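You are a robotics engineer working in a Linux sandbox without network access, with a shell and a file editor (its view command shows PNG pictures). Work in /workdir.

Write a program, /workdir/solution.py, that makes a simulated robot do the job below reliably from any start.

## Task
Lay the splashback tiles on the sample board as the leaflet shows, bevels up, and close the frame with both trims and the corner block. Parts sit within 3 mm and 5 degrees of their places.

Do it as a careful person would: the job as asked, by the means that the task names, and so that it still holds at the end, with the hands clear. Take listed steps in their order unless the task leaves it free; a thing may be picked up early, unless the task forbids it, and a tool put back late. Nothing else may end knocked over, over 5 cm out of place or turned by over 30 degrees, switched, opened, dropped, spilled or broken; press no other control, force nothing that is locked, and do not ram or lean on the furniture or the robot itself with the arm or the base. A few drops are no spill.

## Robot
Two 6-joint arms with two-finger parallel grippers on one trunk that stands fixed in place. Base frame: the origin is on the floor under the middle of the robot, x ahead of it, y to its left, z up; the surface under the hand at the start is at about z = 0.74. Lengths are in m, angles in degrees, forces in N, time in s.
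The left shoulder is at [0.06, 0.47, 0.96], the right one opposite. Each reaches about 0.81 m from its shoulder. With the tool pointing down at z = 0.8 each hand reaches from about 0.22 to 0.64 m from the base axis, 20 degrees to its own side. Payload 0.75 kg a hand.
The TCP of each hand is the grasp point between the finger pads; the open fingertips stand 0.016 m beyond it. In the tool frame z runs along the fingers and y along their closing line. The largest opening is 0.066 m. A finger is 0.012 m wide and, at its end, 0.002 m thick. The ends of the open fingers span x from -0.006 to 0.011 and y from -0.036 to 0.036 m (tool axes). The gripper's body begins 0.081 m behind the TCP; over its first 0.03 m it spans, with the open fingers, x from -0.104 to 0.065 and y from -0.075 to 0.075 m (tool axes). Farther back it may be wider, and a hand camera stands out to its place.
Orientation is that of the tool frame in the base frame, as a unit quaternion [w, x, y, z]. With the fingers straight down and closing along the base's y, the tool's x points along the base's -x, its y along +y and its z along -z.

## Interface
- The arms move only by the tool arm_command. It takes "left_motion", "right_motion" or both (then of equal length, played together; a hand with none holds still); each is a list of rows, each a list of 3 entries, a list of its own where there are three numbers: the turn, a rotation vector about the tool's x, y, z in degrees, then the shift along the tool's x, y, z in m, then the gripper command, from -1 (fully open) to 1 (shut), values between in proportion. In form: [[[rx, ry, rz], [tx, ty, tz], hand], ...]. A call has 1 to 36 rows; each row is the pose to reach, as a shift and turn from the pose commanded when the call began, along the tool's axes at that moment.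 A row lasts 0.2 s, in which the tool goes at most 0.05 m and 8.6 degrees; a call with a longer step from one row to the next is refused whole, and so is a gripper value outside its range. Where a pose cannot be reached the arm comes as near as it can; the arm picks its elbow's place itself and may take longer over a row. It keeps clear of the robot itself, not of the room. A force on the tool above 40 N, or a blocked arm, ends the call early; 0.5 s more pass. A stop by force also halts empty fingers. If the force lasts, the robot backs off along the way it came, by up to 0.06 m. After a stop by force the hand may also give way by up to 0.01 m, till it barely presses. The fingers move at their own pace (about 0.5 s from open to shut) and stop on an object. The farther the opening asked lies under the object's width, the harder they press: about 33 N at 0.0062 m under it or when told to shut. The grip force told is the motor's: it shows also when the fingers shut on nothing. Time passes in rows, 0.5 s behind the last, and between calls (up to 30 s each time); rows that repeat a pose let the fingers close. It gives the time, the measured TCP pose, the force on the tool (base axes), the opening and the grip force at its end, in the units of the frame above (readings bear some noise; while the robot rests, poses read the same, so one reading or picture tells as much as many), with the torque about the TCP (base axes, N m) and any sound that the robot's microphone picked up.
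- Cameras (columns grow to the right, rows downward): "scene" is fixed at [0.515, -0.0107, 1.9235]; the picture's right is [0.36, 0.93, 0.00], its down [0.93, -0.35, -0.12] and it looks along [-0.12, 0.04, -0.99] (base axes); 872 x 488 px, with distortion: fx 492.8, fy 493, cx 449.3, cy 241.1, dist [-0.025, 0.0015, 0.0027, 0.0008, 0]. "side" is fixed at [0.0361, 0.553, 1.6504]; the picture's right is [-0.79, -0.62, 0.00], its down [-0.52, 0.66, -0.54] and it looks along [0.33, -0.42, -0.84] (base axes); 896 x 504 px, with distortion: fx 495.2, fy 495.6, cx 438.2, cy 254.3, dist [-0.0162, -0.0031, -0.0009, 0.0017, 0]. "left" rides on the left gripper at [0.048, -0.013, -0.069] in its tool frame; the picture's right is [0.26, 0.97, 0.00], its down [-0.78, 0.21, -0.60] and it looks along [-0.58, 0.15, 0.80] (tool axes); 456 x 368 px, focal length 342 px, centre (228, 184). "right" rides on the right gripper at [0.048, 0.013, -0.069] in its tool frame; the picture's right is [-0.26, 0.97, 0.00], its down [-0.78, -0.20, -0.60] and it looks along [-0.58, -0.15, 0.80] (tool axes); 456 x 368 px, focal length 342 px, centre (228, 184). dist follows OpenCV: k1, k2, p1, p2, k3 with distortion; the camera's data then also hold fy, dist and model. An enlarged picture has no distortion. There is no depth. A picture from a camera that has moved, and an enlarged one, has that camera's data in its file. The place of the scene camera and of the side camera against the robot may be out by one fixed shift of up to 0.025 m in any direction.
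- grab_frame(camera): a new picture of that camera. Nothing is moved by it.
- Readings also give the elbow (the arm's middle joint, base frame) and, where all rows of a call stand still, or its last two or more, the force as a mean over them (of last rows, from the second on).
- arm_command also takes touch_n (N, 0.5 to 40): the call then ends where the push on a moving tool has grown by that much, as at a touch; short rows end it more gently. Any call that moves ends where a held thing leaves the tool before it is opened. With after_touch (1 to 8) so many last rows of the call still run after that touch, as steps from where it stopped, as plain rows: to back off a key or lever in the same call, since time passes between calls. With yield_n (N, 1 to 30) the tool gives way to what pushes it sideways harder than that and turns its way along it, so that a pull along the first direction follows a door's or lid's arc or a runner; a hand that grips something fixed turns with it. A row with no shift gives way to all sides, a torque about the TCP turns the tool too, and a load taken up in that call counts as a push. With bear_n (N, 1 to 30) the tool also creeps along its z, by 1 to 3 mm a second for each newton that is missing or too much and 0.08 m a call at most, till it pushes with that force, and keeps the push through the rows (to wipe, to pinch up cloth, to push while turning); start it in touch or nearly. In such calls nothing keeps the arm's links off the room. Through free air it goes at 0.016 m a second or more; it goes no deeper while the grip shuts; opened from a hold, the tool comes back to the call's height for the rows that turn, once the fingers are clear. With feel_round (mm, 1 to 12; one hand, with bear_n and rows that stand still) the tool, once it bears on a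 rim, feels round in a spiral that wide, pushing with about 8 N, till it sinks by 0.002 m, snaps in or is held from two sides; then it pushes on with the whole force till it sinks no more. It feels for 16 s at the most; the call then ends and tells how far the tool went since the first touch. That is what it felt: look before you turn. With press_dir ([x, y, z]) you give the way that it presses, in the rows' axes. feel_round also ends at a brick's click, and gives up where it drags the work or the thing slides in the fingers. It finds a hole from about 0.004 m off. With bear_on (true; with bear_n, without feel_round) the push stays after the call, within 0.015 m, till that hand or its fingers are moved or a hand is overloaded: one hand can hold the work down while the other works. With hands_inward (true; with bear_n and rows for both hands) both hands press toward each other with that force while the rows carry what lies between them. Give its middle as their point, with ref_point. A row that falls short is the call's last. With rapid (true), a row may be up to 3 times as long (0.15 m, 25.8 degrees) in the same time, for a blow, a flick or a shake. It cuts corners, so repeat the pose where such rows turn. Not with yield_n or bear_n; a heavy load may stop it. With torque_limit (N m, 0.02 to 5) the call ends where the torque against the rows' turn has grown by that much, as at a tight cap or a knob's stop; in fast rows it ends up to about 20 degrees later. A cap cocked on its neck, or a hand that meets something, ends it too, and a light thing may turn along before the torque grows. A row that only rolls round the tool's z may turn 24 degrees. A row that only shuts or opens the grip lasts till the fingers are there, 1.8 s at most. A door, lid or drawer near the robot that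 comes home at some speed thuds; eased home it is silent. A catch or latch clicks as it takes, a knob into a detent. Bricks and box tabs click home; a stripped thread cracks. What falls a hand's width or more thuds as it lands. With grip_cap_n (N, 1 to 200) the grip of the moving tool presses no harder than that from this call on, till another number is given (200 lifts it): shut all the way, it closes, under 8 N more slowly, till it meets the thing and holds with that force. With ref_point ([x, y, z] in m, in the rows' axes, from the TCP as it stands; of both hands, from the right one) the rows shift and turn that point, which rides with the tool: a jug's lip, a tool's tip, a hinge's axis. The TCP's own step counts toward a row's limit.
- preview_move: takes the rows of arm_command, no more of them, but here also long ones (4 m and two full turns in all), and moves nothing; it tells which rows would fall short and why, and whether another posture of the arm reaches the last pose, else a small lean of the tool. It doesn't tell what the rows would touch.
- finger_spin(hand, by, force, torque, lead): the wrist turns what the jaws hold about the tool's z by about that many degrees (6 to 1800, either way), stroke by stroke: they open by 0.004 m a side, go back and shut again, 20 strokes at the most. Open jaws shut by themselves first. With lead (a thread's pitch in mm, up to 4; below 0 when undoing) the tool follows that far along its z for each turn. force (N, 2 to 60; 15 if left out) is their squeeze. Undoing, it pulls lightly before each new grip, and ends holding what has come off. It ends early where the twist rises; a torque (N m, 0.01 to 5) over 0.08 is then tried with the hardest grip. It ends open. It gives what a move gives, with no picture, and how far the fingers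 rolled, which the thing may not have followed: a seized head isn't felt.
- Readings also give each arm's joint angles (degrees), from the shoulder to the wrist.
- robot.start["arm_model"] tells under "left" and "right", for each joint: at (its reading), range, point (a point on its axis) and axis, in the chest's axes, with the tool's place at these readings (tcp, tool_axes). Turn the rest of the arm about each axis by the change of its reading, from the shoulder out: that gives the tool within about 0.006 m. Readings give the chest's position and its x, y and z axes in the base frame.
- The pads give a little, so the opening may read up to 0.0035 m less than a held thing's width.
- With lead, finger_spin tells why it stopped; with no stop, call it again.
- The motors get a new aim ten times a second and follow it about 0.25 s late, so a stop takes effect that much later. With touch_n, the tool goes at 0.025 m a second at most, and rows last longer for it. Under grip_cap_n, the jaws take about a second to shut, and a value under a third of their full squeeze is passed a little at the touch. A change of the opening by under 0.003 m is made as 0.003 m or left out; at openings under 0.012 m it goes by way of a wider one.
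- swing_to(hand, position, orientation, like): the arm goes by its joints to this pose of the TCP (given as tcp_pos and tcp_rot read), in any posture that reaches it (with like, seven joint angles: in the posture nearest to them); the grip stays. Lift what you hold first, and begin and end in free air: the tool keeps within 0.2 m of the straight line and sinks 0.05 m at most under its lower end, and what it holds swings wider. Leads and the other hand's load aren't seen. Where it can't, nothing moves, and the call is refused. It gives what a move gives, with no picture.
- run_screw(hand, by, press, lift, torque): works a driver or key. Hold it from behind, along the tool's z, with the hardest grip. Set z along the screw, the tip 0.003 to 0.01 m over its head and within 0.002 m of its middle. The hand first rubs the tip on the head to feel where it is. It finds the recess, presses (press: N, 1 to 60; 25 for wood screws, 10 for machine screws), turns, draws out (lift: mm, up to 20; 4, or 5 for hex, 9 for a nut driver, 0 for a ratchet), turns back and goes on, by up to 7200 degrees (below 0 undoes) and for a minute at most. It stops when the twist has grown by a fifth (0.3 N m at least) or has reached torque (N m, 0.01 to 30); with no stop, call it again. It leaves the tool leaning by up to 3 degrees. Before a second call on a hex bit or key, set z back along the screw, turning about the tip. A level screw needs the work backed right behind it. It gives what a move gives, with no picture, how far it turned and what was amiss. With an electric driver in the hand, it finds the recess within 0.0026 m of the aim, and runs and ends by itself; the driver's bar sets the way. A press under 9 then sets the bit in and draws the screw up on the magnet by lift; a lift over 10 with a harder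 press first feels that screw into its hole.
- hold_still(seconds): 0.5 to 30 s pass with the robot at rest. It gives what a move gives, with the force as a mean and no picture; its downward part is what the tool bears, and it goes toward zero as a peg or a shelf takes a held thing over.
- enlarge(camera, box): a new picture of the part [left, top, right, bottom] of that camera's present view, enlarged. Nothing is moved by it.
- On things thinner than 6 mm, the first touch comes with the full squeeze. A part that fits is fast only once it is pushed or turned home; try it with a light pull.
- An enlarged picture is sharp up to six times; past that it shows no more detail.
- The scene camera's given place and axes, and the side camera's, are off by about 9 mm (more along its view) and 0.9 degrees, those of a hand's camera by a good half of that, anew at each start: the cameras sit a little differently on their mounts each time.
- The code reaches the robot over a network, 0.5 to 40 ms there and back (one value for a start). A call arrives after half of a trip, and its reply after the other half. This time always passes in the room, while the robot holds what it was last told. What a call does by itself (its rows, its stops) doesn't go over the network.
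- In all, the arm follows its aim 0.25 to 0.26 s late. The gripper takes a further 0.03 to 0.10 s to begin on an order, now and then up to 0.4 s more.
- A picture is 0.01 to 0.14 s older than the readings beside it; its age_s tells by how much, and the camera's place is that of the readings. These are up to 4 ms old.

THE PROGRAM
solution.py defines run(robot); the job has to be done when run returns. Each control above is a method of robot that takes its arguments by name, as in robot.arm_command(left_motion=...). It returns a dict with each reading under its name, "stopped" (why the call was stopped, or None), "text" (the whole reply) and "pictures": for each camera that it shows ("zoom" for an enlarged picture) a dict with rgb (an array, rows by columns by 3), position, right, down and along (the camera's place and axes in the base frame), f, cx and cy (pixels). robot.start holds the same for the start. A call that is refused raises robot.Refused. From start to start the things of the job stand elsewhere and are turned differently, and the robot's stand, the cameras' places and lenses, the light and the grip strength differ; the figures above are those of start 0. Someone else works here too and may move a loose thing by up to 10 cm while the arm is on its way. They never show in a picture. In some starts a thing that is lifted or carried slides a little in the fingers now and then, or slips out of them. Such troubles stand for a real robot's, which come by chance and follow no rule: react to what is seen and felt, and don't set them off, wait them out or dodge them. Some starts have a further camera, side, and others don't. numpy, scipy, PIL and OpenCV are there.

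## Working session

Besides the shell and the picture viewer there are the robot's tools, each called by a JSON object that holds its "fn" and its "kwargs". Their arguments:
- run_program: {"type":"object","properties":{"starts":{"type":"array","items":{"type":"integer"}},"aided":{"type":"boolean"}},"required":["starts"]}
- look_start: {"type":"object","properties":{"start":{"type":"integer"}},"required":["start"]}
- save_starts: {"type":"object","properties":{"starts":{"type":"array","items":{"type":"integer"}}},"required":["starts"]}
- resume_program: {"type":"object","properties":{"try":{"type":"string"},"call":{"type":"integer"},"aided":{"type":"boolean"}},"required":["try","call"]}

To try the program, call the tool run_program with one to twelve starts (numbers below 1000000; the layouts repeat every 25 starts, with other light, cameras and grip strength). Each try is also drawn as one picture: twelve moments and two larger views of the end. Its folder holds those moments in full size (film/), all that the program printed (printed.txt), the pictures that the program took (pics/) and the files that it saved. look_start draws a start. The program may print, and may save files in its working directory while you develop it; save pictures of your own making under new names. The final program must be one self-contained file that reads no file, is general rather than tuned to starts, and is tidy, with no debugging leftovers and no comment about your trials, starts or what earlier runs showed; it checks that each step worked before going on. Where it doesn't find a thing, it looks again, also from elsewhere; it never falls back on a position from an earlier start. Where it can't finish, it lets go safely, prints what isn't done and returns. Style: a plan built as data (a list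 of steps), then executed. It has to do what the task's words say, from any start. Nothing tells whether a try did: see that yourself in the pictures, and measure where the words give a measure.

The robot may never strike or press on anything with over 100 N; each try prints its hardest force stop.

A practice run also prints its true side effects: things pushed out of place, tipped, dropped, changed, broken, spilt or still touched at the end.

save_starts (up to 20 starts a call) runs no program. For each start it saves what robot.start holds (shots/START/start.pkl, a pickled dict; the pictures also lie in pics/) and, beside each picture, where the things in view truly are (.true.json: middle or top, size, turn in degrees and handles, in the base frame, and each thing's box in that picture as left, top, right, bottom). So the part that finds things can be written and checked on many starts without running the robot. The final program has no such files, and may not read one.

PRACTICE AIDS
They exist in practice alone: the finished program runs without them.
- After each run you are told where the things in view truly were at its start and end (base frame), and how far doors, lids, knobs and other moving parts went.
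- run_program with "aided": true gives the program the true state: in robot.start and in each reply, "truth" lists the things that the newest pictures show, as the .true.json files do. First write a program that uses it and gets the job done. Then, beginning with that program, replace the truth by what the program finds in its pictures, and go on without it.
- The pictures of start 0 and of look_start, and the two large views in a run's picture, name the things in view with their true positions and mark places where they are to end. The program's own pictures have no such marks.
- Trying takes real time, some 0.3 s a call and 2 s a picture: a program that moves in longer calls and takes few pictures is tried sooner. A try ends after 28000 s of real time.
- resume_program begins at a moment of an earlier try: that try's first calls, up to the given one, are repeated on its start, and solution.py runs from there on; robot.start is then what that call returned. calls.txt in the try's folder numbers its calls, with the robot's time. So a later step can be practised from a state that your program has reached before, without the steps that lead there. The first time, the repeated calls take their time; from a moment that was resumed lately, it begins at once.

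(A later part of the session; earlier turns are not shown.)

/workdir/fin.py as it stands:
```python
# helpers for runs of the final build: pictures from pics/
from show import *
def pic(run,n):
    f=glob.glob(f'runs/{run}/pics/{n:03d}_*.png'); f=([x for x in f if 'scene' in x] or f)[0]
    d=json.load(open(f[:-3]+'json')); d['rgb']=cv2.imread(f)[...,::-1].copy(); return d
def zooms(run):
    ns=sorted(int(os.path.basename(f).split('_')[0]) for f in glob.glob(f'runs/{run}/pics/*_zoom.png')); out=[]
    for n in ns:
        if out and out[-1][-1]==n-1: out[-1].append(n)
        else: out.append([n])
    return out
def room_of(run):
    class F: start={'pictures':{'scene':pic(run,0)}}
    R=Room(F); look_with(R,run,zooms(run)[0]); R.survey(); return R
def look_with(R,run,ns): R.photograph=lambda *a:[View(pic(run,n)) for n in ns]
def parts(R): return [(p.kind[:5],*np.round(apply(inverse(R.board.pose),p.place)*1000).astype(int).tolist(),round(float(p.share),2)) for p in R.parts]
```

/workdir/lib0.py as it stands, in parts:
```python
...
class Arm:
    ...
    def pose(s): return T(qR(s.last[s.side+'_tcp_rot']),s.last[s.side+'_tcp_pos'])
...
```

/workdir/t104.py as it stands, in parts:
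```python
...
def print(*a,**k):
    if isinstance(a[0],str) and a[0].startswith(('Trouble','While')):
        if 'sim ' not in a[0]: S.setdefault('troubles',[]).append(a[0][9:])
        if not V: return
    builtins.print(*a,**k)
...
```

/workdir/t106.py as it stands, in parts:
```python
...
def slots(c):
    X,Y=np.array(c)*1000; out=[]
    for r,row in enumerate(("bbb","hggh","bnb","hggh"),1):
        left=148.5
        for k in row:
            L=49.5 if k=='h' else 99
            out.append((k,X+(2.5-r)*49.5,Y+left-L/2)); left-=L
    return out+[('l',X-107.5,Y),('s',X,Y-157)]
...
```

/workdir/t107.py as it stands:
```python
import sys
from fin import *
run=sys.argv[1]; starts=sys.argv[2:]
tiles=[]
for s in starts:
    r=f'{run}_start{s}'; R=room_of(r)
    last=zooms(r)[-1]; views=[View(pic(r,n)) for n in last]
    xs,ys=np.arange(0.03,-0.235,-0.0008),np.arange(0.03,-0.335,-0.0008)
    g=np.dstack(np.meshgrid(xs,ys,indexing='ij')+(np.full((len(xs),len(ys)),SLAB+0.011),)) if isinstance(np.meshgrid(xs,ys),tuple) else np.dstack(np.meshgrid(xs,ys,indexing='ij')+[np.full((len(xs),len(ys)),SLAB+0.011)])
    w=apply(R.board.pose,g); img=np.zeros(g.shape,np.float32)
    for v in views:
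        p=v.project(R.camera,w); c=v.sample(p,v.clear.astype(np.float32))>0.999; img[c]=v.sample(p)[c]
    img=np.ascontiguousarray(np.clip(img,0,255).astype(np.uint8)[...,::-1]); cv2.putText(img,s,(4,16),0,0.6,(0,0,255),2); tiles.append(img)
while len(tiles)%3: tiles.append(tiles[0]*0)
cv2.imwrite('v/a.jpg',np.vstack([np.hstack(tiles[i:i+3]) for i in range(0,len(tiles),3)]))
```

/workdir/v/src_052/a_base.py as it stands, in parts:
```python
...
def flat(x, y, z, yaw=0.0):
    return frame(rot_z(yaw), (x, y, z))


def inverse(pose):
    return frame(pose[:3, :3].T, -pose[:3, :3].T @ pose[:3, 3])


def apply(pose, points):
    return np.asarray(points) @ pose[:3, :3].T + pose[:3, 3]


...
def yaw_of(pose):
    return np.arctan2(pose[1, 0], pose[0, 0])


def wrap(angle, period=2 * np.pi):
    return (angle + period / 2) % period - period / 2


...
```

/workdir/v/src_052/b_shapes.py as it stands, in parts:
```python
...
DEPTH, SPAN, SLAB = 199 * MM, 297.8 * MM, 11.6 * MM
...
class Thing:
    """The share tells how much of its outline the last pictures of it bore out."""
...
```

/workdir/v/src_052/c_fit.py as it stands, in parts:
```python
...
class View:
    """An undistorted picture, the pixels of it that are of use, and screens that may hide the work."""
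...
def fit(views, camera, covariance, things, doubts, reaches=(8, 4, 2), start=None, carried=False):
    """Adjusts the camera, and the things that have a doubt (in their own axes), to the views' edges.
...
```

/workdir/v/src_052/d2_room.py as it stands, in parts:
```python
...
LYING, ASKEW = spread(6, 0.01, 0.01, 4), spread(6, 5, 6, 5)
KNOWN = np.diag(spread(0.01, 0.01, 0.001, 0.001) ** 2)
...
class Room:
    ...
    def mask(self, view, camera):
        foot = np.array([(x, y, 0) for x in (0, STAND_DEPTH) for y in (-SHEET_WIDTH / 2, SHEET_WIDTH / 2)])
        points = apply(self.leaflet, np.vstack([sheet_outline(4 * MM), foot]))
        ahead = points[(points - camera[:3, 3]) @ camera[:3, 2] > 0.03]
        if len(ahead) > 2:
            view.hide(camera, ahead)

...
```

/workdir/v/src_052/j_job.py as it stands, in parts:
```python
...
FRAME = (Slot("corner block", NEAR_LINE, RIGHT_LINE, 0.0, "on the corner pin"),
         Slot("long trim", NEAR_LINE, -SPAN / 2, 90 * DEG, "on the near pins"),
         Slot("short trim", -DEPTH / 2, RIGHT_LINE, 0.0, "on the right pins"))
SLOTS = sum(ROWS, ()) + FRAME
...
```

View /workdir/v/a.jpg

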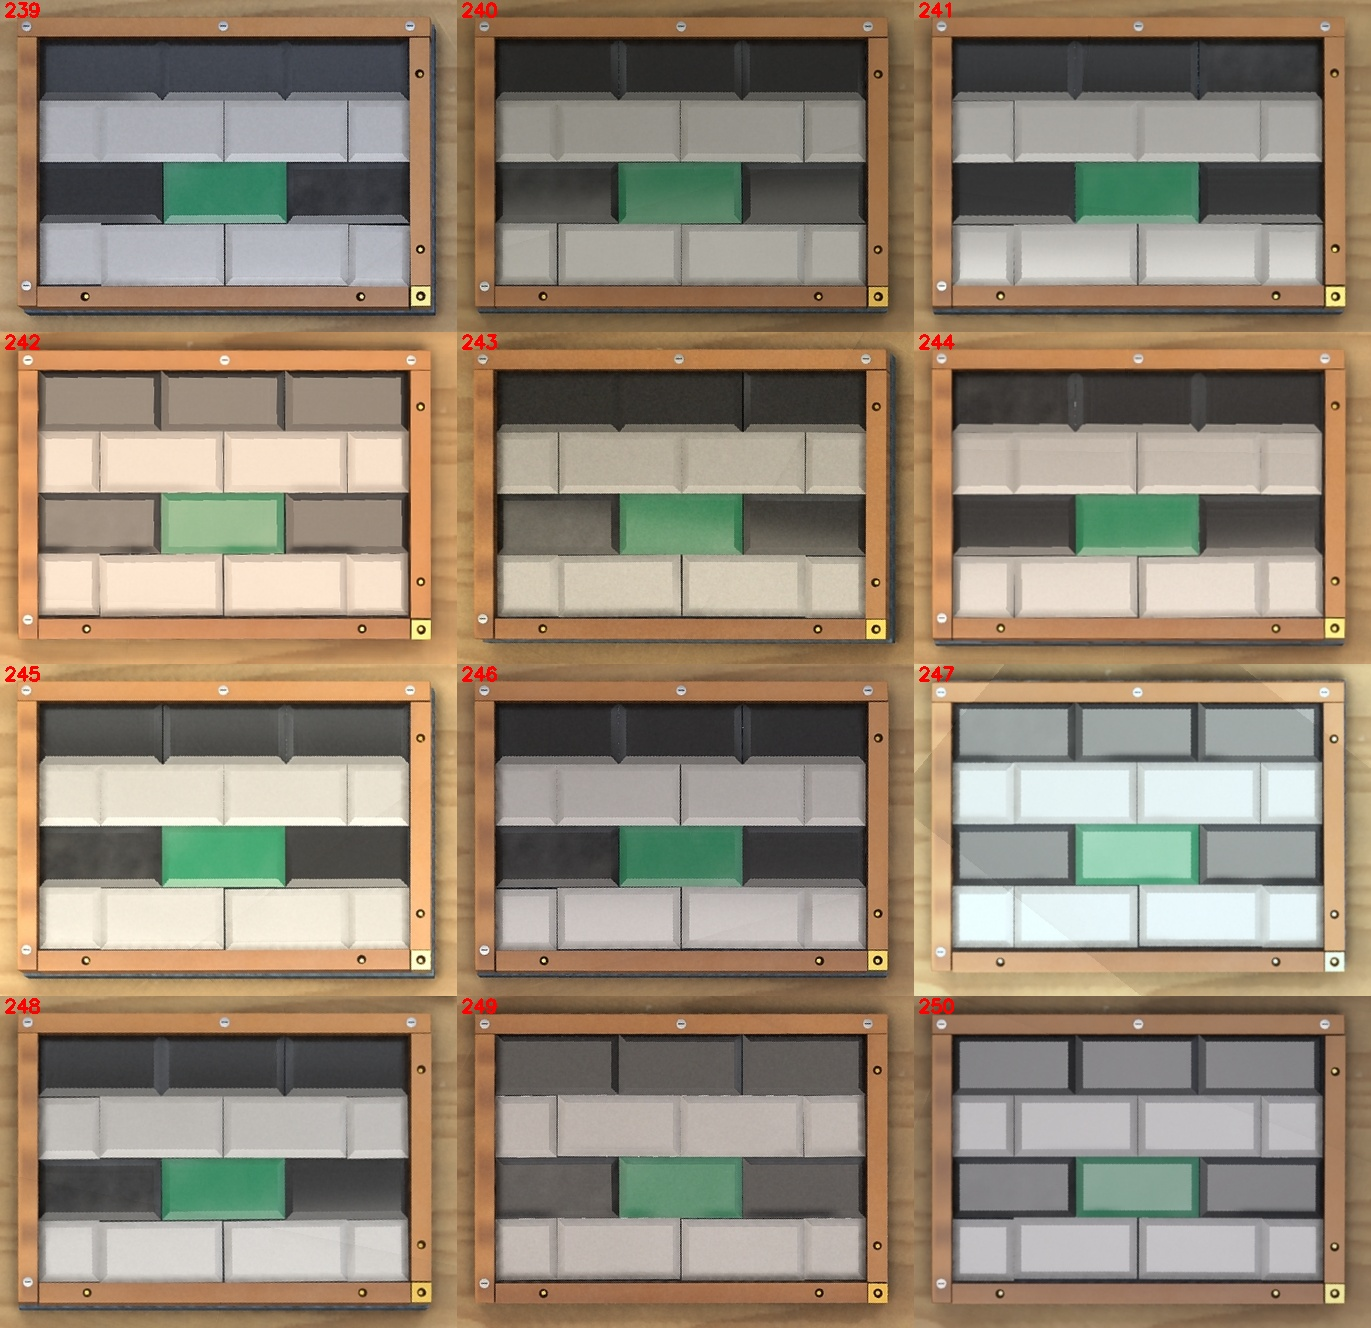

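{"fn": "run_program", "kwargs": {"starts": [251,252,253,254,255,256,257,258,259,260,261,262]}}

```text
start 251: the program ran to its end; ended at 1397 s after 890 calls; force stops 0; side effects: none; picture: runs/054_start251/film.png
truly, at the start (base frame, m): black tile middle [0.339, 0.401, 0.745], turned -48.0 degrees; black tile middle [0.44, 0.215, 0.745], turned -89.0 degrees; black tile middle [0.364, -0.449, 0.745], turned 139.0 degrees; grey half tile middle [0.666, -0.305, 0.745], turned -71.0 degrees; grey tile middle [0.353, 0.216, 0.745], turned -108.0 degrees; grey tile middle [0.514, 0.363, 0.745], turned -85.0 degrees; grey half tile middle [0.509, -0.355, 0.745], turned -20.0 degrees; black tile middle [0.733, 0.282, 0.745], turned -78.0 degrees; green tile middle [0.525, -0.52, 0.745], turned 110.0 degrees; black tile middle [0.628, 0.353, 0.745], turned 18.0 degrees; grey half tile middle [0.488, -0.257, 0.745], turned -82.0 degrees; grey tile middle [0.431, 0.367, 0.745], turned -91.0 degrees; grey tile middle [0.544, 0.206, 0.745], turned -17.0 degrees; grey half tile middle [0.741, -0.407, 0.745], turned 144.0 degrees; short oak trim middle [0.6, -0.393, 0.747], turned -91.0 degrees; long oak trim middle [0.368, -0.163, 0.747], turned -76.0 degrees
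truly, at the end (base frame, m): black tile middle [0.59, 0.049, 0.757], turned -90.0 degrees; black tile middle [0.59, -0.149, 0.757], turned -90.0 degrees; black tile middle [0.59, -0.049, 0.757], turned 90.0 degrees; grey half tile middle [0.44, 0.074, 0.757], turned -90.0 degrees; grey tile middle [0.441, -0.1, 0.757], turned 90.0 degrees; grey tile middle [0.541, 0.001, 0.757], turned -90.0 degrees; grey half tile middle [0.541, -0.173, 0.757], turned 90.0 degrees; black tile middle [0.491, -0.148, 0.757], turned -90.0 degrees; green tile middle [0.491, -0.049, 0.757], turned -90.0 degrees; black tile middle [0.492, 0.05, 0.757], turned -90.0 degrees; grey half tile middle [0.541, 0.074, 0.757], turned 90.0 degrees; grey tile middle [0.541, -0.098, 0.757], turned -90.0 degrees; grey tile middle [0.442, 0.0, 0.757], turned -90.0 degrees; grey half tile middle [0.442, -0.174, 0.757], turned 180.0 degrees; short oak trim middle [0.515, -0.207, 0.759], turned -180.0 degrees; long oak trim middle [0.408, -0.05, 0.759], turned -90.0 degrees
Trouble: the left arm was stopped: stopped in row 13 (left hand): the held thing left the tool; the commanded pose is now the measured one.
All tiles are laid and the frame is closed.

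start 252: the program ran to its end; ended at 1403 s after 905 calls; force stops 0; side effects: none; picture: runs/054_start252/film.png
truly, at the start (base frame, m): black tile middle [0.357, 0.377, 0.745], turned -129.0 degrees; black tile middle [0.446, 0.136, 0.745], turned -84.0 degrees; black tile middle [0.336, -0.359, 0.745], turned 106.0 degrees; grey half tile middle [0.581, -0.395, 0.745], turned -9.0 degrees; grey tile middle [0.344, 0.119, 0.745], turned -95.0 degrees; grey tile middle [0.543, 0.317, 0.745], turned -90.0 degrees; grey half tile middle [0.715, -0.423, 0.745], turned -109.0 degrees; black tile middle [0.681, 0.152, 0.745], turned 129.0 degrees; green tile middle [0.377, -0.503, 0.745], turned -82.0 degrees; black tile middle [0.735, 0.311, 0.745], turned -172.0 degrees; grey half tile middle [0.422, -0.353, 0.745], turned -164.0 degrees; grey tile middle [0.459, 0.294, 0.745], turned -92.0 degrees; grey tile middle [0.558, 0.124, 0.745], turned -59.0 degrees; grey half tile middle [0.477, -0.43, 0.745], turned -83.0 degrees; short oak trim middle [0.428, -0.607, 0.747], turned -177.0 degrees; long oak trim middle [0.33, -0.128, 0.747], turned 96.0 degrees
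truly, at the end (base frame, m): black tile middle [0.59, -0.249, 0.757], turned 90.0 degrees; black tile middle [0.59, -0.149, 0.757], turned -90.0 degrees; black tile middle [0.59, -0.051, 0.757], turned -90.0 degrees; grey half tile middle [0.541, -0.026, 0.757], turned 0.0 degrees; grey tile middle [0.541, -0.099, 0.757], turned -90.0 degrees; grey tile middle [0.541, -0.198, 0.757], turned -90.0 degrees; grey half tile middle [0.442, -0.273, 0.757], turned -91.0 degrees; black tile middle [0.492, -0.248, 0.757], turned 90.0 degrees; green tile middle [0.492, -0.149, 0.757], turned -90.0 degrees; black tile middle [0.492, -0.05, 0.757], turned 90.0 degrees; grey half tile middle [0.443, -0.026, 0.757], turned 90.0 degrees; grey tile middle [0.443, -0.099, 0.757], turned -90.0 degrees; grey tile middle [0.442, -0.199, 0.757], turned -91.0 degrees; grey half tile middle [0.541, -0.272, 0.757], turned 0.0 degrees; short oak trim middle [0.515, -0.307, 0.759], turned 180.0 degrees; long oak trim middle [0.407, -0.15, 0.759], turned 90.0 degrees
All tiles are laid and the frame is closed.

start 253: the program ran to its end; ended at 1700 s after 1088 calls; force stops 0; side effects: none; picture: runs/054_start253/film.png
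truly, at the start (base frame, m): black tile middle [0.384, 0.435, 0.745], turned 125.0 degrees; black tile middle [0.73, 0.39, 0.745], turned -86.0 degrees; black tile middle [0.406, -0.299, 0.745], turned -143.0 degrees; grey half tile middle [0.396, -0.506, 0.745], turned -25.0 degrees; grey tile middle [0.396, 0.285, 0.745], turned -84.0 degrees; grey tile middle [0.497, 0.199, 0.745], turned -60.0 degrees; grey half tile middle [0.596, -0.344, 0.745], turned 11.0 degrees; black tile middle [0.68, 0.244, 0.745], turned -38.0 degrees; green tile middle [0.5, -0.547, 0.745], turned 25.0 degrees; black tile middle [0.617, 0.401, 0.745], turned 115.0 degrees; grey half tile middle [0.481, -0.405, 0.745], turned 97.0 degrees; grey tile middle [0.501, 0.339, 0.745], turned -100.0 degrees; grey tile middle [0.497, 0.438, 0.745], turned 2.0 degrees; grey half tile middle [0.58, -0.436, 0.745], turned 50.0 degrees; short oak trim middle [0.719, -0.406, 0.747], turned 50.0 degrees; long oak trim middle [0.387, -0.058, 0.747], turned -85.0 degrees
truly, at the end (base frame, m): black tile middle [0.542, 0.05, 0.757], turned -90.0 degrees; black tile middle [0.542, -0.149, 0.757], turned -90.0 degrees; black tile middle [0.64, -0.05, 0.757], turned 90.0 degrees; grey half tile middle [0.491, -0.173, 0.757], turned 0.0 degrees; grey tile middle [0.591, 0.001, 0.757], turned 90.0 degrees; grey tile middle [0.493, 0.0, 0.757], turned -90.0 degrees; grey half tile middle [0.591, 0.074, 0.757], turned 90.0 degrees; black tile middle [0.64, -0.149, 0.757], turned -90.0 degrees; green tile middle [0.542, -0.049, 0.757], turned -90.0 degrees; black tile middle [0.64, 0.049, 0.757], turned 90.0 degrees; grey half tile middle [0.491, 0.074, 0.757], turned -90.0 degrees; grey tile middle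 [0.591, -0.098, 0.757], turned 90.0 degrees; grey tile middle [0.491, -0.1, 0.757], turned 90.0 degrees; grey half tile middle [0.591, -0.174, 0.757], turned -180.0 degrees; short oak trim middle [0.565, -0.207, 0.759], turned 0.0 degrees; long oak trim middle [0.458, -0.05, 0.759], turned 90.0 degrees
Trouble: the right arm was stopped: stopped in row 5 (right hand): the held thing left the tool; the commanded pose is now the measured one.
Trouble: the left arm was stopped: stopped in row 6 (left hand): the held thing left the tool; the commanded pose is now the measured one.
Trouble: the half tile cannot be set down as it is held.
All tiles are laid and the frame is closed.

start 254: the program ran to its end; ended at 1663 s after 1094 calls; force stops 0; side effects: none; picture: runs/054_start254/film.png
truly, at the start (base frame, m): black tile middle [0.612, 0.344, 0.745], turned -67.0 degrees; black tile middle [0.414, 0.066, 0.745], turned 88.0 degrees; black tile middle [0.469, -0.488, 0.745], turned 94.0 degrees; grey half tile middle [0.392, -0.394, 0.745], turned 26.0 degrees; grey tile middle [0.401, 0.184, 0.745], turned 23.0 degrees; grey tile middle [0.727, 0.237, 0.745], turned 160.0 degrees; grey half tile middle [0.681, -0.333, 0.745], turned -116.0 degrees; black tile middle [0.612, 0.091, 0.745], turned -80.0 degrees; green tile middle [0.441, -0.586, 0.745], turned -5.0 degrees; black tile middle [0.424, 0.349, 0.745], turned -174.0 degrees; grey half tile middle [0.595, -0.544, 0.745], turned -133.0 degrees; grey tile middle [0.386, 0.273, 0.745], turned -175.0 degrees; grey tile middle [0.53, 0.161, 0.745], turned -96.0 degrees; grey half tile middle [0.759, -0.549, 0.745], turned 14.0 degrees; short oak trim middle [0.622, -0.416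, 0.747], turned -13.0 degrees; long oak trim middle [0.355, -0.112, 0.747], turned -93.0 degrees
truly, at the end (base frame, m): black tile middle [0.492, -0.051, 0.757], turned -89.0 degrees; black tile middle [0.59, -0.05, 0.757], turned 90.0 degrees; black tile middle [0.59, -0.15, 0.757], turned -90.0 degrees; grey half tile middle [0.442, -0.026, 0.757], turned 0.0 degrees; grey tile middle [0.541, -0.199, 0.757], turned -90.0 degrees; grey tile middle [0.441, -0.199, 0.757], turned -90.0 degrees; grey half tile middle [0.541, -0.026, 0.757], turned -90.0 degrees; black tile middle [0.492, -0.248, 0.757], turned -89.0 degrees; green tile middle [0.491, -0.15, 0.757], turned 91.0 degrees; black tile middle [0.59, -0.249, 0.757], turned -90.0 degrees; grey half tile middle [0.541, -0.273, 0.757], turned -180.0 degrees; grey tile middle [0.442, -0.1, 0.757], turned -90.0 degrees; grey tile middle [0.541, -0.1, 0.757], turned -90.0 degrees; grey half tile middle [0.443, -0.273, 0.757], turned -180.0 degrees; short oak trim middle [0.515, -0.307, 0.759], turned 0.0 degrees; long oak trim middle [0.408, -0.149, 0.759], turned -90.0 degrees
Trouble: the right arm was stopped: stopped in row 15 (right hand): the held thing left the tool; the commanded pose is now the measured one.
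Trouble: the black tile has gone from under the hand.
Trouble: the left arm was stopped: stopped in row 5 (left hand): the held thing left the tool; the commanded pose is now the measured one.
Trouble: the right arm was stopped: stopped in row 5 (right hand): the held thing left the tool; the commanded pose is now the measured one.
All tiles are laid and the frame is closed.

start 255: the program ran to its end; ended at 1729 s after 1062 calls; force stops 0; side effects: none; picture: runs/054_start255/film.png
truly, at the start (base frame, m): black tile middle [0.302, 0.31, 0.745], turned -3.0 degrees; black tile middle [0.38, 0.182, 0.745], turned -87.0 degrees; black tile middle [0.391, -0.38, 0.745], turned 80.0 degrees; grey half tile middle [0.378, -0.275, 0.745], turned 143.0 degrees; grey tile middle [0.285, 0.185, 0.745], turned 117.0 degrees; grey tile middle [0.452, 0.378, 0.745], turned -91.0 degrees; grey half tile middle [0.639, -0.275, 0.745], turned 169.0 degrees; black tile middle [0.576, 0.26, 0.745], turned -170.0 degrees; green tile middle [0.278, -0.575, 0.745], turned 69.0 degrees; black tile middle [0.602, 0.406, 0.745], turned 95.0 degrees; grey half tile middle [0.381, -0.497, 0.745], turned -154.0 degrees; grey tile middle [0.315, 0.456, 0.745], turned 162.0 degrees; grey tile middle [0.461, 0.23, 0.745], turned -98.0 degrees; grey half tile middle [0.516, -0.492, 0.745], turned 24.0 degrees; short oak trim middle [0.56, -0.372, 0.747], turned 178.0 degrees; long oak trim middle [0.272, -0.102, 0.747], turned -95.0 degrees
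truly, at the end (base frame, m): black tile middle [0.442, -0.148, 0.757], turned 90.0 degrees; black tile middle [0.442, 0.05, 0.757], turned -90.0 degrees; black tile middle [0.54, -0.049, 0.757], turned -90.0 degrees; grey half tile middle [0.392, 0.074, 0.757], turned -90.0 degrees; grey tile middle [0.392, 0.0, 0.757], turned 90.0 degrees; grey tile middle [0.491, -0.099, 0.757], turned -90.0 degrees; grey half tile middle [0.491, 0.074, 0.757], turned 180.0 degrees; black tile middle [0.54, -0.149, 0.757], turned 90.0 degrees; green tile middle [0.442, -0.049, 0.757], turned -90.0 degrees; black tile middle [0.54, 0.049, 0.757], turned 90.0 degrees; grey half tile middle [0.392, -0.172, 0.757], turned 180.0 degrees; grey tile middle [0.392, -0.099, 0.757], turned -90.0 degrees; grey tile middle [0.491, 0.0, 0.757], turned -90.0 degrees; grey half tile middle [0.491, -0.173, 0.757], turned 90.0 degrees; short oak trim middle [0.465, -0.207, 0.759], turned 180.0 degrees; long oak trim middle [0.358, -0.051, 0.759], turned -90.0 degrees
Trouble: the black tile cannot be set down as it is held.
Trouble: the black tile does not go down.
All tiles are laid and the frame is closed.

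start 256: the program ran to its end; ended at 1512 s after 936 calls; force stops 0; side effects: none; picture: runs/054_start256/film.png
truly, at the start (base frame, m): black tile middle [0.397, 0.467, 0.745], turned -79.0 degrees; black tile middle [0.498, 0.273, 0.745], turned -92.0 degrees; black tile middle [0.395, -0.232, 0.745], turned -81.0 degrees; grey half tile middle [0.475, -0.248, 0.745], turned -92.0 degrees; grey tile middle [0.405, 0.283, 0.745], turned 178.0 degrees; grey tile middle [0.575, 0.4, 0.745], turned -88.0 degrees; grey half tile middle [0.486, -0.419, 0.745], turned 99.0 degrees; black tile middle [0.728, 0.325, 0.745], turned -119.0 degrees; green tile middle [0.577, -0.351, 0.745], turned 66.0 degrees; black tile middle [0.77, 0.456, 0.745], turned 106.0 degrees; grey half tile middle [0.584, -0.542, 0.745], turned 167.0 degrees; grey tile middle [0.501, 0.531, 0.745], turned 41.0 degrees; grey tile middle [0.613, 0.234, 0.745], turned 84.0 degrees; grey half tile middle [0.547, -0.224, 0.745], turned -12.0 degrees; short oak trim middle [0.773, -0.335, 0.747], turned 154.0 degrees; long oak trim middle [0.374, 0.059, 0.747], turned -103.0 degrees
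truly, at the end (base frame, m): black tile middle [0.64, -0.099, 0.757], turned -90.0 degrees; black tile middle [0.64, 0.1, 0.757], turned -90.0 degrees; black tile middle [0.64, 0.001, 0.757], turned 90.0 degrees; grey half tile middle [0.493, 0.124, 0.757], turned 0.0 degrees; grey tile middle [0.491, -0.05, 0.757], turned -92.0 degrees; grey tile middle [0.591, 0.05, 0.757], turned -90.0 degrees; grey half tile middle [0.492, -0.124, 0.757], turned 89.0 degrees; black tile middle [0.542, 0.1, 0.757], turned 90.0 degrees; green tile middle [0.542, 0.001, 0.757], turned 90.0 degrees; black tile middle [0.541, -0.098, 0.757], turned 90.0 degrees; grey half tile middle [0.591, 0.124, 0.757], turned -90.0 degrees; grey tile middle [0.492, 0.05, 0.757], turned -89.0 degrees; grey tile middle [0.591, -0.049, 0.757], turned 90.0 degrees; grey half tile middle [0.591, -0.123, 0.757], turned -90.0 degrees; short oak trim middle [0.565, -0.157, 0.759], turned 180.0 degrees; long oak trim middle [0.457, 0.0, 0.759], turned -90.0 degrees
All tiles are laid and the frame is closed.

start 257: the program ran to its end; ended at 1723 s after 1077 calls; force stops 0; side effects: none; picture: runs/054_start257/film.png
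truly, at the start (base frame, m): black tile middle [0.408, 0.447, 0.745], turned -76.0 degrees; black tile middle [0.772, 0.378, 0.745], turned 162.0 degrees; black tile middle [0.496, -0.404, 0.745], turned -148.0 degrees; grey half tile middle [0.447, -0.212, 0.745], turned -71.0 degrees; grey tile middle [0.41, 0.306, 0.745], turned -95.0 degrees; grey tile middle [0.558, 0.434, 0.745], turned -85.0 degrees; grey half tile middle [0.729, -0.365, 0.745], turned -97.0 degrees; black tile middle [0.656, 0.335, 0.745], turned -88.0 degrees; green tile middle [0.383, -0.37, 0.745], turned 98.0 degrees; black tile middle [0.666, 0.481, 0.745], turned 104.0 degrees; grey half tile middle [0.402, -0.114, 0.745], turned -178.0 degrees; grey tile middle [0.49, 0.45, 0.745], turned -90.0 degrees; grey tile middle [0.56, 0.296, 0.745], turned -63.0 degrees; grey half tile middle [0.404, 0.005, 0.745], turned -176.0 degrees; short oak trim middle [0.608, -0.235, 0.747], turned 161.0 degrees; long oak trim middle [0.345, 0.052, 0.747], turned 91.0 degrees
truly, at the end (base frame, m): black tile middle [0.64, 0.149, 0.757], turned 90.0 degrees; black tile middle [0.64, 0.05, 0.757], turned 90.0 degrees; black tile middle [0.64, -0.048, 0.757], turned 90.0 degrees; grey half tile middle [0.493, -0.074, 0.757], turned -180.0 degrees; grey tile middle [0.492, 0.0, 0.757], turned -90.0 degrees; grey tile middle [0.591, 0.101, 0.757], turned -90.0 degrees; grey half tile middle [0.591, -0.073, 0.757], turned -90.0 degrees; black tile middle [0.542, -0.048, 0.757], turned -90.0 degrees; green tile middle [0.542, 0.051, 0.757], turned -90.0 degrees; black tile middle [0.541, 0.15, 0.757], turned 90.0 degrees; grey half tile middle [0.491, 0.174, 0.757], turned -90.0 degrees; grey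 tile middle [0.591, 0.001, 0.757], turned -90.0 degrees; grey tile middle [0.492, 0.1, 0.757], turned -89.0 degrees; grey half tile middle [0.59, 0.174, 0.757], turned 180.0 degrees; short oak trim middle [0.565, -0.107, 0.759], turned 180.0 degrees; long oak trim middle [0.458, 0.05, 0.759], turned 90.0 degrees
Trouble: the black tile has gone from under the hand.
Trouble: the right arm was stopped: stopped in row 6 (right hand): the held thing left the tool; the commanded pose is now the measured one.
Trouble: the left arm was stopped: stopped in row 5 (left hand): the held thing left the tool; the commanded pose is now the measured one.
All tiles are laid and the frame is closed.

start 258: the program ran to its end; ended at 1583 s after 1019 calls; force stops 0; side effects: none; picture: runs/054_start258/film.png
truly, at the start (base frame, m): black tile middle [0.34, 0.469, 0.745], turned -83.0 degrees; black tile middle [0.44, 0.218, 0.745], turned 70.0 degrees; black tile middle [0.352, -0.283, 0.745], turned -179.0 degrees; grey half tile middle [0.53, -0.297, 0.745], turned -120.0 degrees; grey tile middle [0.345, 0.244, 0.745], turned -75.0 degrees; grey tile middle [0.714, 0.325, 0.745], turned 64.0 degrees; grey half tile middle [0.699, -0.469, 0.745], turned -79.0 degrees; black tile middle [0.607, 0.212, 0.745], turned 104.0 degrees; green tile middle [0.338, -0.415, 0.745], turned -54.0 degrees; black tile middle [0.587, 0.345, 0.745], turned 60.0 degrees; grey half tile middle [0.47, -0.408, 0.745], turned 23.0 degrees; grey tile middle [0.466, 0.401, 0.745], turned 42.0 degrees; grey tile middle [0.525, 0.215, 0.745], turned -88.0 degrees; grey half tile middle [0.67, -0.293, 0.745], turned -114.0 degrees; short oak trim middle [0.658, -0.384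, 0.747], turned -17.0 degrees; long oak trim middle [0.351, -0.026, 0.747], turned -94.0 degrees
truly, at the end (base frame, m): black tile middle [0.492, -0.149, 0.757], turned 90.0 degrees; black tile middle [0.492, 0.05, 0.757], turned 90.0 degrees; black tile middle [0.59, -0.049, 0.757], turned 90.0 degrees; grey half tile middle [0.541, -0.173, 0.757], turned -90.0 degrees; grey tile middle [0.442, 0.001, 0.757], turned -90.0 degrees; grey tile middle [0.442, -0.1, 0.757], turned -90.0 degrees; grey half tile middle [0.442, -0.174, 0.757], turned -90.0 degrees; black tile middle [0.59, 0.05, 0.757], turned 90.0 degrees; green tile middle [0.491, -0.049, 0.757], turned -90.0 degrees; black tile middle [0.59, -0.148, 0.757], turned -90.0 degrees; grey half tile middle [0.442, 0.075, 0.757], turned -180.0 degrees; grey tile middle [0.541, -0.099, 0.757], turned 90.0 degrees; grey tile middle [0.541, 0.0, 0.757], turned -90.0 degrees; grey half tile middle [0.541, 0.074, 0.757], turned 0.0 degrees; short oak trim middle [0.515, -0.207, 0.759], turned 0.0 degrees; long oak trim middle [0.408, -0.05, 0.759], turned -90.0 degrees
All tiles are laid and the frame is closed.

start 259: the program ran to its end; ended at 1671 s after 1019 calls; force stops 0; side effects: none; picture: runs/054_start259/film.png
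truly, at the start (base frame, m): black tile middle [0.411, 0.408, 0.745], turned -98.0 degrees; black tile middle [0.503, 0.258, 0.745], turned -87.0 degrees; black tile middle [0.438, -0.249, 0.745], turned -93.0 degrees; grey half tile middle [0.397, -0.368, 0.745], turned 140.0 degrees; grey tile middle [0.424, 0.253, 0.745], turned -88.0 degrees; grey tile middle [0.597, 0.413, 0.745], turned 120.0 degrees; grey half tile middle [0.701, -0.302, 0.745], turned -165.0 degrees; black tile middle [0.672, 0.223, 0.745], turned -30.0 degrees; green tile middle [0.481, -0.425, 0.745], turned -95.0 degrees; black tile middle [0.715, 0.342, 0.745], turned -2.0 degrees; grey half tile middle [0.603, -0.319, 0.745], turned -170.0 degrees; grey tile middle [0.496, 0.432, 0.745], turned -98.0 degrees; grey tile middle [0.576, 0.289, 0.745], turned -90.0 degrees; grey half tile middle [0.515, -0.3, 0.745], turned -151.0 degrees; short oak trim middle [0.767, -0.383, 0.747], turned 173.0 degrees; long oak trim middle [0.39, -0.033, 0.747], turned -99.0 degrees
truly, at the end (base frame, m): black tile middle [0.541, 0.099, 0.757], turned -89.0 degrees; black tile middle [0.64, -0.099, 0.757], turned -90.0 degrees; black tile middle [0.64, 0.001, 0.757], turned 90.0 degrees; grey half tile middle [0.493, -0.122, 0.757], turned 90.0 degrees; grey tile middle [0.492, 0.05, 0.757], turned -90.0 degrees; grey tile middle [0.591, -0.049, 0.757], turned 90.0 degrees; grey half tile middle [0.491, 0.124, 0.757], turned -90.0 degrees; black tile middle [0.64, 0.1, 0.757], turned -90.0 degrees; green tile middle [0.542, 0.001, 0.757], turned 90.0 degrees; black tile middle [0.542, -0.098, 0.757], turned -90.0 degrees; grey half tile middle [0.591, 0.124, 0.757], turned 180.0 degrees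; grey tile middle [0.492, -0.049, 0.757], turned -90.0 degrees; grey tile middle [0.591, 0.05, 0.757], turned -90.0 degrees; grey half tile middle [0.591, -0.123, 0.757], turned -90.0 degrees; short oak trim middle [0.565, -0.157, 0.759], turned 180.0 degrees; long oak trim middle [0.458, 0.0, 0.759], turned -90.0 degrees
Trouble: the black tile has gone from under the hand.
All tiles are laid and the frame is closed.

start 260: the program ran to its end; ended at 1678 s after 962 calls; force stops 0; side effects: none; picture: runs/054_start260/film.png
truly, at the start (base frame, m): black tile middle [0.417, 0.518, 0.745], turned 44.0 degrees; black tile middle [0.5, 0.271, 0.745], turned -91.0 degrees; black tile middle [0.391, -0.285, 0.745], turned 161.0 degrees; grey half tile middle [0.5, -0.235, 0.745], turned -138.0 degrees; grey tile middle [0.401, 0.285, 0.745], turned 27.0 degrees; grey tile middle [0.579, 0.406, 0.745], turned -117.0 degrees; grey half tile middle [0.645, -0.45, 0.745], turned -145.0 degrees; black tile middle [0.749, 0.321, 0.745], turned -111.0 degrees; green tile middle [0.628, -0.203, 0.745], turned -2.0 degrees; black tile middle [0.77, 0.456, 0.745], turned 167.0 degrees; grey half tile middle [0.522, -0.39, 0.745], turned 52.0 degrees; grey tile middle [0.49, 0.4, 0.745], turned -90.0 degrees; grey tile middle [0.597, 0.236, 0.745], turned -98.0 degrees; grey half tile middle [0.581, -0.281, 0.745], turned 143.0 degrees; short oak trim middle [0.73, -0.312, 0.747], turned 154.0 degrees; long oak trim middle [0.394, 0.071, 0.747], turned -80.0 degrees
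truly, at the end (base frame, m): black tile middle [0.64, 0.1, 0.757], turned 90.0 degrees; black tile middle [0.64, 0.001, 0.757], turned -90.0 degrees; black tile middle [0.64, -0.098, 0.757], turned 90.0 degrees; grey half tile middle [0.59, 0.124, 0.757], turned -180.0 degrees; grey tile middle [0.492, -0.049, 0.757], turned 89.0 degrees; grey tile middle [0.591, -0.049, 0.757], turned 90.0 degrees; grey half tile middle [0.591, -0.123, 0.757], turned -90.0 degrees; black tile middle [0.542, -0.099, 0.757], turned 90.0 degrees; green tile middle [0.542, 0.0, 0.757], turned 90.0 degrees; black tile middle [0.541, 0.099, 0.757], turned 90.0 degrees; grey half tile middle [0.492, -0.123, 0.757], turned 0.0 degrees; grey tile middle [0.491, 0.05, 0.757], turned -89.0 degrees; grey tile middle [0.591, 0.051, 0.757], turned -90.0 degrees; grey half tile middle [0.492, 0.124, 0.757], turned 90.0 degrees; short oak trim middle [0.565, -0.157, 0.759], turned 180.0 degrees; long oak trim middle [0.458, 0.0, 0.759], turned -90.0 degrees
Trouble: the grey tile has gone from under the hand.
All tiles are laid and the frame is closed.

start 261: the program ran to its end; ended at 1264 s after 819 calls; force stops 0; side effects: none; picture: runs/054_start261/film.png
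truly, at the start (base frame, m): black tile middle [0.324, 0.346, 0.745], turned -92.0 degrees; black tile middle [0.446, 0.218, 0.745], turned -93.0 degrees; black tile middle [0.356, -0.276, 0.745], turned -106.0 degrees; grey half tile middle [0.486, -0.345, 0.745], turned -80.0 degrees; grey tile middle [0.336, 0.209, 0.745], turned -123.0 degrees; grey tile middle [0.529, 0.432, 0.745], turned -110.0 degrees; grey half tile middle [0.74, -0.348, 0.745], turned -158.0 degrees; black tile middle [0.689, 0.293, 0.745], turned -177.0 degrees; green tile middle [0.388, -0.409, 0.745], turned 60.0 degrees; black tile middle [0.644, 0.459, 0.745], turned -136.0 degrees; grey half tile middle [0.625, -0.291, 0.745], turned 46.0 degrees; grey tile middle [0.446, 0.37, 0.745], turned -90.0 degrees; grey tile middle [0.595, 0.186, 0.745], turned -95.0 degrees; grey half tile middle [0.63, -0.371, 0.745], turned 87.0 degrees; short oak trim middle [0.541, -0.551, 0.747], turned -31.0 degrees; long oak trim middle [0.356, -0.038, 0.747], turned -85.0 degrees
truly, at the end (base frame, m): black tile middle [0.492, 0.049, 0.757], turned 90.0 degrees; black tile middle [0.59, -0.149, 0.757], turned -90.0 degrees; black tile middle [0.59, -0.05, 0.757], turned 90.0 degrees; grey half tile middle [0.541, -0.173, 0.757], turned -90.0 degrees; grey tile middle [0.541, -0.099, 0.757], turned -90.0 degrees; grey tile middle [0.442, 0.0, 0.757], turned 90.0 degrees; grey half tile middle [0.441, -0.173, 0.757], turned 179.0 degrees; black tile middle [0.491, -0.148, 0.757], turned 91.0 degrees; green tile middle [0.492, -0.049, 0.757], turned 90.0 degrees; black tile middle [0.59, 0.049, 0.757], turned 90.0 degrees; grey half tile middle [0.441, 0.074, 0.757], turned 89.0 degrees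; grey tile middle [0.442, -0.1, 0.757], turned -91.0 degrees; grey tile middle [0.541, 0.0, 0.757], turned -90.0 degrees; grey half tile middle [0.541, 0.074, 0.757], turned 90.0 degrees; short oak trim middle [0.515, -0.207, 0.759], turned 0.0 degrees; long oak trim middle [0.407, -0.05, 0.759], turned -90.0 degrees
All tiles are laid and the frame is closed.

start 262: the program ran to its end; ended at 1460 s after 938 calls; force stops 1, the hardest at 40 N; side effects: none; picture: runs/054_start262/film.png
truly, at the start (base frame, m): black tile middle [0.238, 0.506, 0.745], turned -61.0 degrees; black tile middle [0.353, 0.312, 0.745], turned -96.0 degrees; black tile middle [0.248, -0.191, 0.745], turned -131.0 degrees; grey half tile middle [0.346, -0.26, 0.745], turned 167.0 degrees; grey tile middle [0.238, 0.356, 0.745], turned 159.0 degrees; grey tile middle [0.445, 0.446, 0.745], turned 65.0 degrees; grey half tile middle [0.439, -0.338, 0.745], turned -124.0 degrees; black tile middle [0.535, 0.34, 0.745], turned -174.0 degrees; green tile middle [0.234, -0.335, 0.745], turned 95.0 degrees; black tile middle [0.695, 0.365, 0.745], turned 102.0 degrees; grey half tile middle [0.5, -0.461, 0.745], turned -10.0 degrees; grey tile middle [0.355, 0.469, 0.745], turned -85.0 degrees; grey tile middle [0.436, 0.281, 0.745], turned -89.0 degrees; grey half tile middle [0.43, -0.204, 0.745], turned 156.0 degrees; short oak trim middle [0.614, -0.299, 0.747], turned 69.0 degrees; long oak trim middle [0.225, 0.146, 0.747], turned -98.0 degrees
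truly, at the end (base frame, m): black tile middle [0.391, 0.15, 0.757], turned -90.0 degrees; black tile middle [0.49, 0.05, 0.757], turned 90.0 degrees; black tile middle [0.49, -0.049, 0.757], turned 90.0 degrees; grey half tile middle [0.342, -0.073, 0.757], turned 90.0 degrees; grey tile middle [0.342, 0.0, 0.757], turned -90.0 degrees; grey tile middle [0.441, 0.001, 0.757], turned -90.0 degrees; grey half tile middle [0.342, 0.174, 0.757], turned -90.0 degrees; black tile middle [0.49, 0.149, 0.757], turned 90.0 degrees; green tile middle [0.391, 0.051, 0.757], turned -90.0 degrees; black tile middle [0.392, -0.049, 0.757], turned 91.0 degrees; grey half tile middle [0.441, 0.174, 0.757], turned 0.0 degrees; grey tile middle [0.342, 0.1, 0.757], turned -90.0 degrees; grey tile middle [0.441, 0.1, 0.757], turned -90.0 degrees; grey half tile middle [0.441, -0.074, 0.757], turned -180.0 degrees; short oak trim middle [0.415, -0.107, 0.759], turned 0.0 degrees; long oak trim middle [0.308, 0.05, 0.759], turned -90.0 degrees
Trouble: the left arm was stopped: stopped in row 5 (left hand): the held thing left the tool; the commanded pose is now the measured one.
Trouble: the grey tile has gone from under the hand.
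Trouble: the right arm was stopped: stopped in row 13 (right hand): the force on the tool passed its limit at 40 N (the readings are from after the stop); the commanded pose is now the measured one.
Trouble: the left arm was stopped: stopped in row 6 (left hand): the held thing left the tool; the commanded pose is now the measured one.
Trouble: the grey tile does not lie well in the fingers.
All tiles are laid and the frame is closed.
```

```bash
cd /workdir
cat > t108.py <<'E'
from t106 import slots
import numpy as np
T={251:((.515,-.05),"b590,49 b590,-149 b590,-49 h440,74 g441,-100 g541,1 h541,-173 b491,-148 n491,-49 b492,50 h541,74 g541,-98 g442,0 h442,-174 s515,-207 l408,-50"),
252:((.515,-.15),"b590,-249 b590,-149 b590,-51 h541,-26 g541,-99 g541,-198 h442,-273 b492,-248 n492,-149 b492,-50 h443,-26 g443,-99 g442,-199 h541,-272 s515,-307 l407,-150"),
253:((.565,-.05),"b542,50 b542,-149 b640,-50 h491,-173 g591,1 g493,0 h591,74 b640,-149 n542,-49 b640,49 h491,74 g591,-98 g491,-100 h591,-174 s565,-207 l458,-50"),
254:((.515,-.15),"b492,-51 b590,-50 b590,-150 h442,-26 g541,-199 g441,-199 h541,-26 b492,-248 n491,-150 b590,-249 h541,-273 g442,-100 g541,-100 h443,-273 s515,-307 l408,-149"),
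255:((.465,-.05),"b442,-148 b442,50 b540,-49 h392,74 g392,0 g491,-99 h491,74 b540,-149 n442,-49 b540,49 h392,-172 g392,-99 g491,0 h491,-173 s465,-207 l358,-51"),
256:((.565,0),"b640,-99 b640,100 b640,1 h493,124 g491,-50 g591,50 h492,-124 b542,100 n542,1 b541,-98 h591,124 g492,50 g591,-49 h591,-123 s565,-157 l457,0"),
257:((.565,.05),"b640,149 b640,50 b640,-48 h493,-74 g492,0 g591,101 h591,-73 b542,-48 n542,51 b541,150 h491,174 g591,1 g492,100 h590,174 s565,-107 l458,50"),
258:((.515,-.05),"b492,-149 b492,50 b590,-49 h541,-173 g442,1 g442,-100 h442,-174 b590,50 n491,-49 b590,-148 h442,75 g541,-99 g541,0 h541,74 s515,-207 l408,-50"),
259:((.565,0),"b541,99 b640,-99 b640,1 h493,-122 g492,50 g591,-49 h491,124 b640,100 n542,1 b542,-98 h591,124 g492,-49 g591,50 h591,-123 s565,-157 l458,0"),
260:((.565,0),"b640,100 b640,1 b640,-98 h590,124 g492,-49 g591,-49 h591,-123 b542,-99 n542,0 b541,99 h492,-123 g491,50 g591,51 h492,124 s565,-157 l458,0"),
261:((.515,-.05),"b492,49 b590,-149 b590,-50 h541,-173 g541,-99 g442,0 h441,-173 b491,-148 n492,-49 b590,49 h441,74 g442,-100 g541,0 h541,74 s515,-207 l407,-50"),
262:((.415,.05),"b391,150 b490,50 b490,-49 h342,-73 g342,0 g441,1 h342,174 b490,149 n391,51 b392,-49 h441,174 g342,100 g441,100 h441,-74 s415,-107 l308,50")}
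print()
for s,(c,txt) in T.items():
    P=[(w[0],*map(float,w[1:].split(','))) for w in txt.split()]
    d=[min(np.hypot(x-px,y-py) for kk,px,py in P if kk==k) for k,x,y in slots(c)]
    print(s,len(P),'max %.2f'%max(d),'slot',int(np.argmax(d)))
E
python3 t108.py | tail -12
cat > t109.py <<'E'
import sys
from fin import *
for r in sys.argv[1:]:
    R=room_of(r); views=[View(pic(r,n)) for n in zooms(r)[-1]]
    for v in views: R.mask(v,R.camera)
    R.parts=[Thing(s.kind,R.board.pose@flat(s.x+.001*(s not in FRAME),s.y+.0007*(s not in FRAME),SLAB,s.yaw)) for s in SLOTS]
    fit(views,R.camera,KNOWN,R.things,dict.fromkeys(R.parts,LYING),(4,3,2,2))
    o=np.array([apply(inverse(R.board.pose),p.place)[:2]-(s.x,s.y) for p,s in zip(R.parts,SLOTS)])*1000
    d=np.hypot(*o.T); k=np.argmax(d)
    print(r,'max %.2f slot %d'%(d[k],k),o[k].round(2),'half',o[13].round(2),'block',o[14].round(2),'turn %.1f'%np.degrees(wrap(yaw_of(R.parts[14].pose)-yaw_of(R.board.pose),np.pi/2)))
E
python3 t109.py 053_start245 054_start259 054_start255 054_start252
python3 t107.py 054 251 252 253 254 255 256 257 258 259 260 261 262
grep -n -iE "force|stop" runs/054_start262/calls.txt | head; head -5 runs/054_start262/calls.txt
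```

```text
251 16 max 2.02 slot 7
252 16 max 2.70 slot 11
253 16 max 2.30 slot 11
254 16 max 2.37 slot 13
255 16 max 2.15 slot 13
256 16 max 2.26 slot 10
257 16 max 2.26 slot 13
258 16 max 2.02 slot 7
259 16 max 2.85 slot 13
260 16 max 1.95 slot 4
261 16 max 2.02 slot 8
262 16 max 1.75 slot 9
053_start245 max 2.52 slot 4 [1.49 2.03] half [ 1.52 -0.52] block [ 0.04 -0.66] turn -0.4
054_start259 max 2.17 slot 13 [1.9  1.05] half [1.9  1.05] block [-0.08 -0.38] turn 0.3
054_start255 max 1.58 slot 8 [1.15 1.08] half [0.76 1.2 ] block [-0.25 -0.18] turn 0.1
054_start252 max 2.25 slot 11 [1.9 1.2] half [0.86 0.48] block [-0.28 -0.6 ] turn 0.1
1 2.0 s swing_to
2 4.0 s swing_to
3 4.0 s enlarge
4 4.0 s enlarge
5 4.1 s enlarge
```

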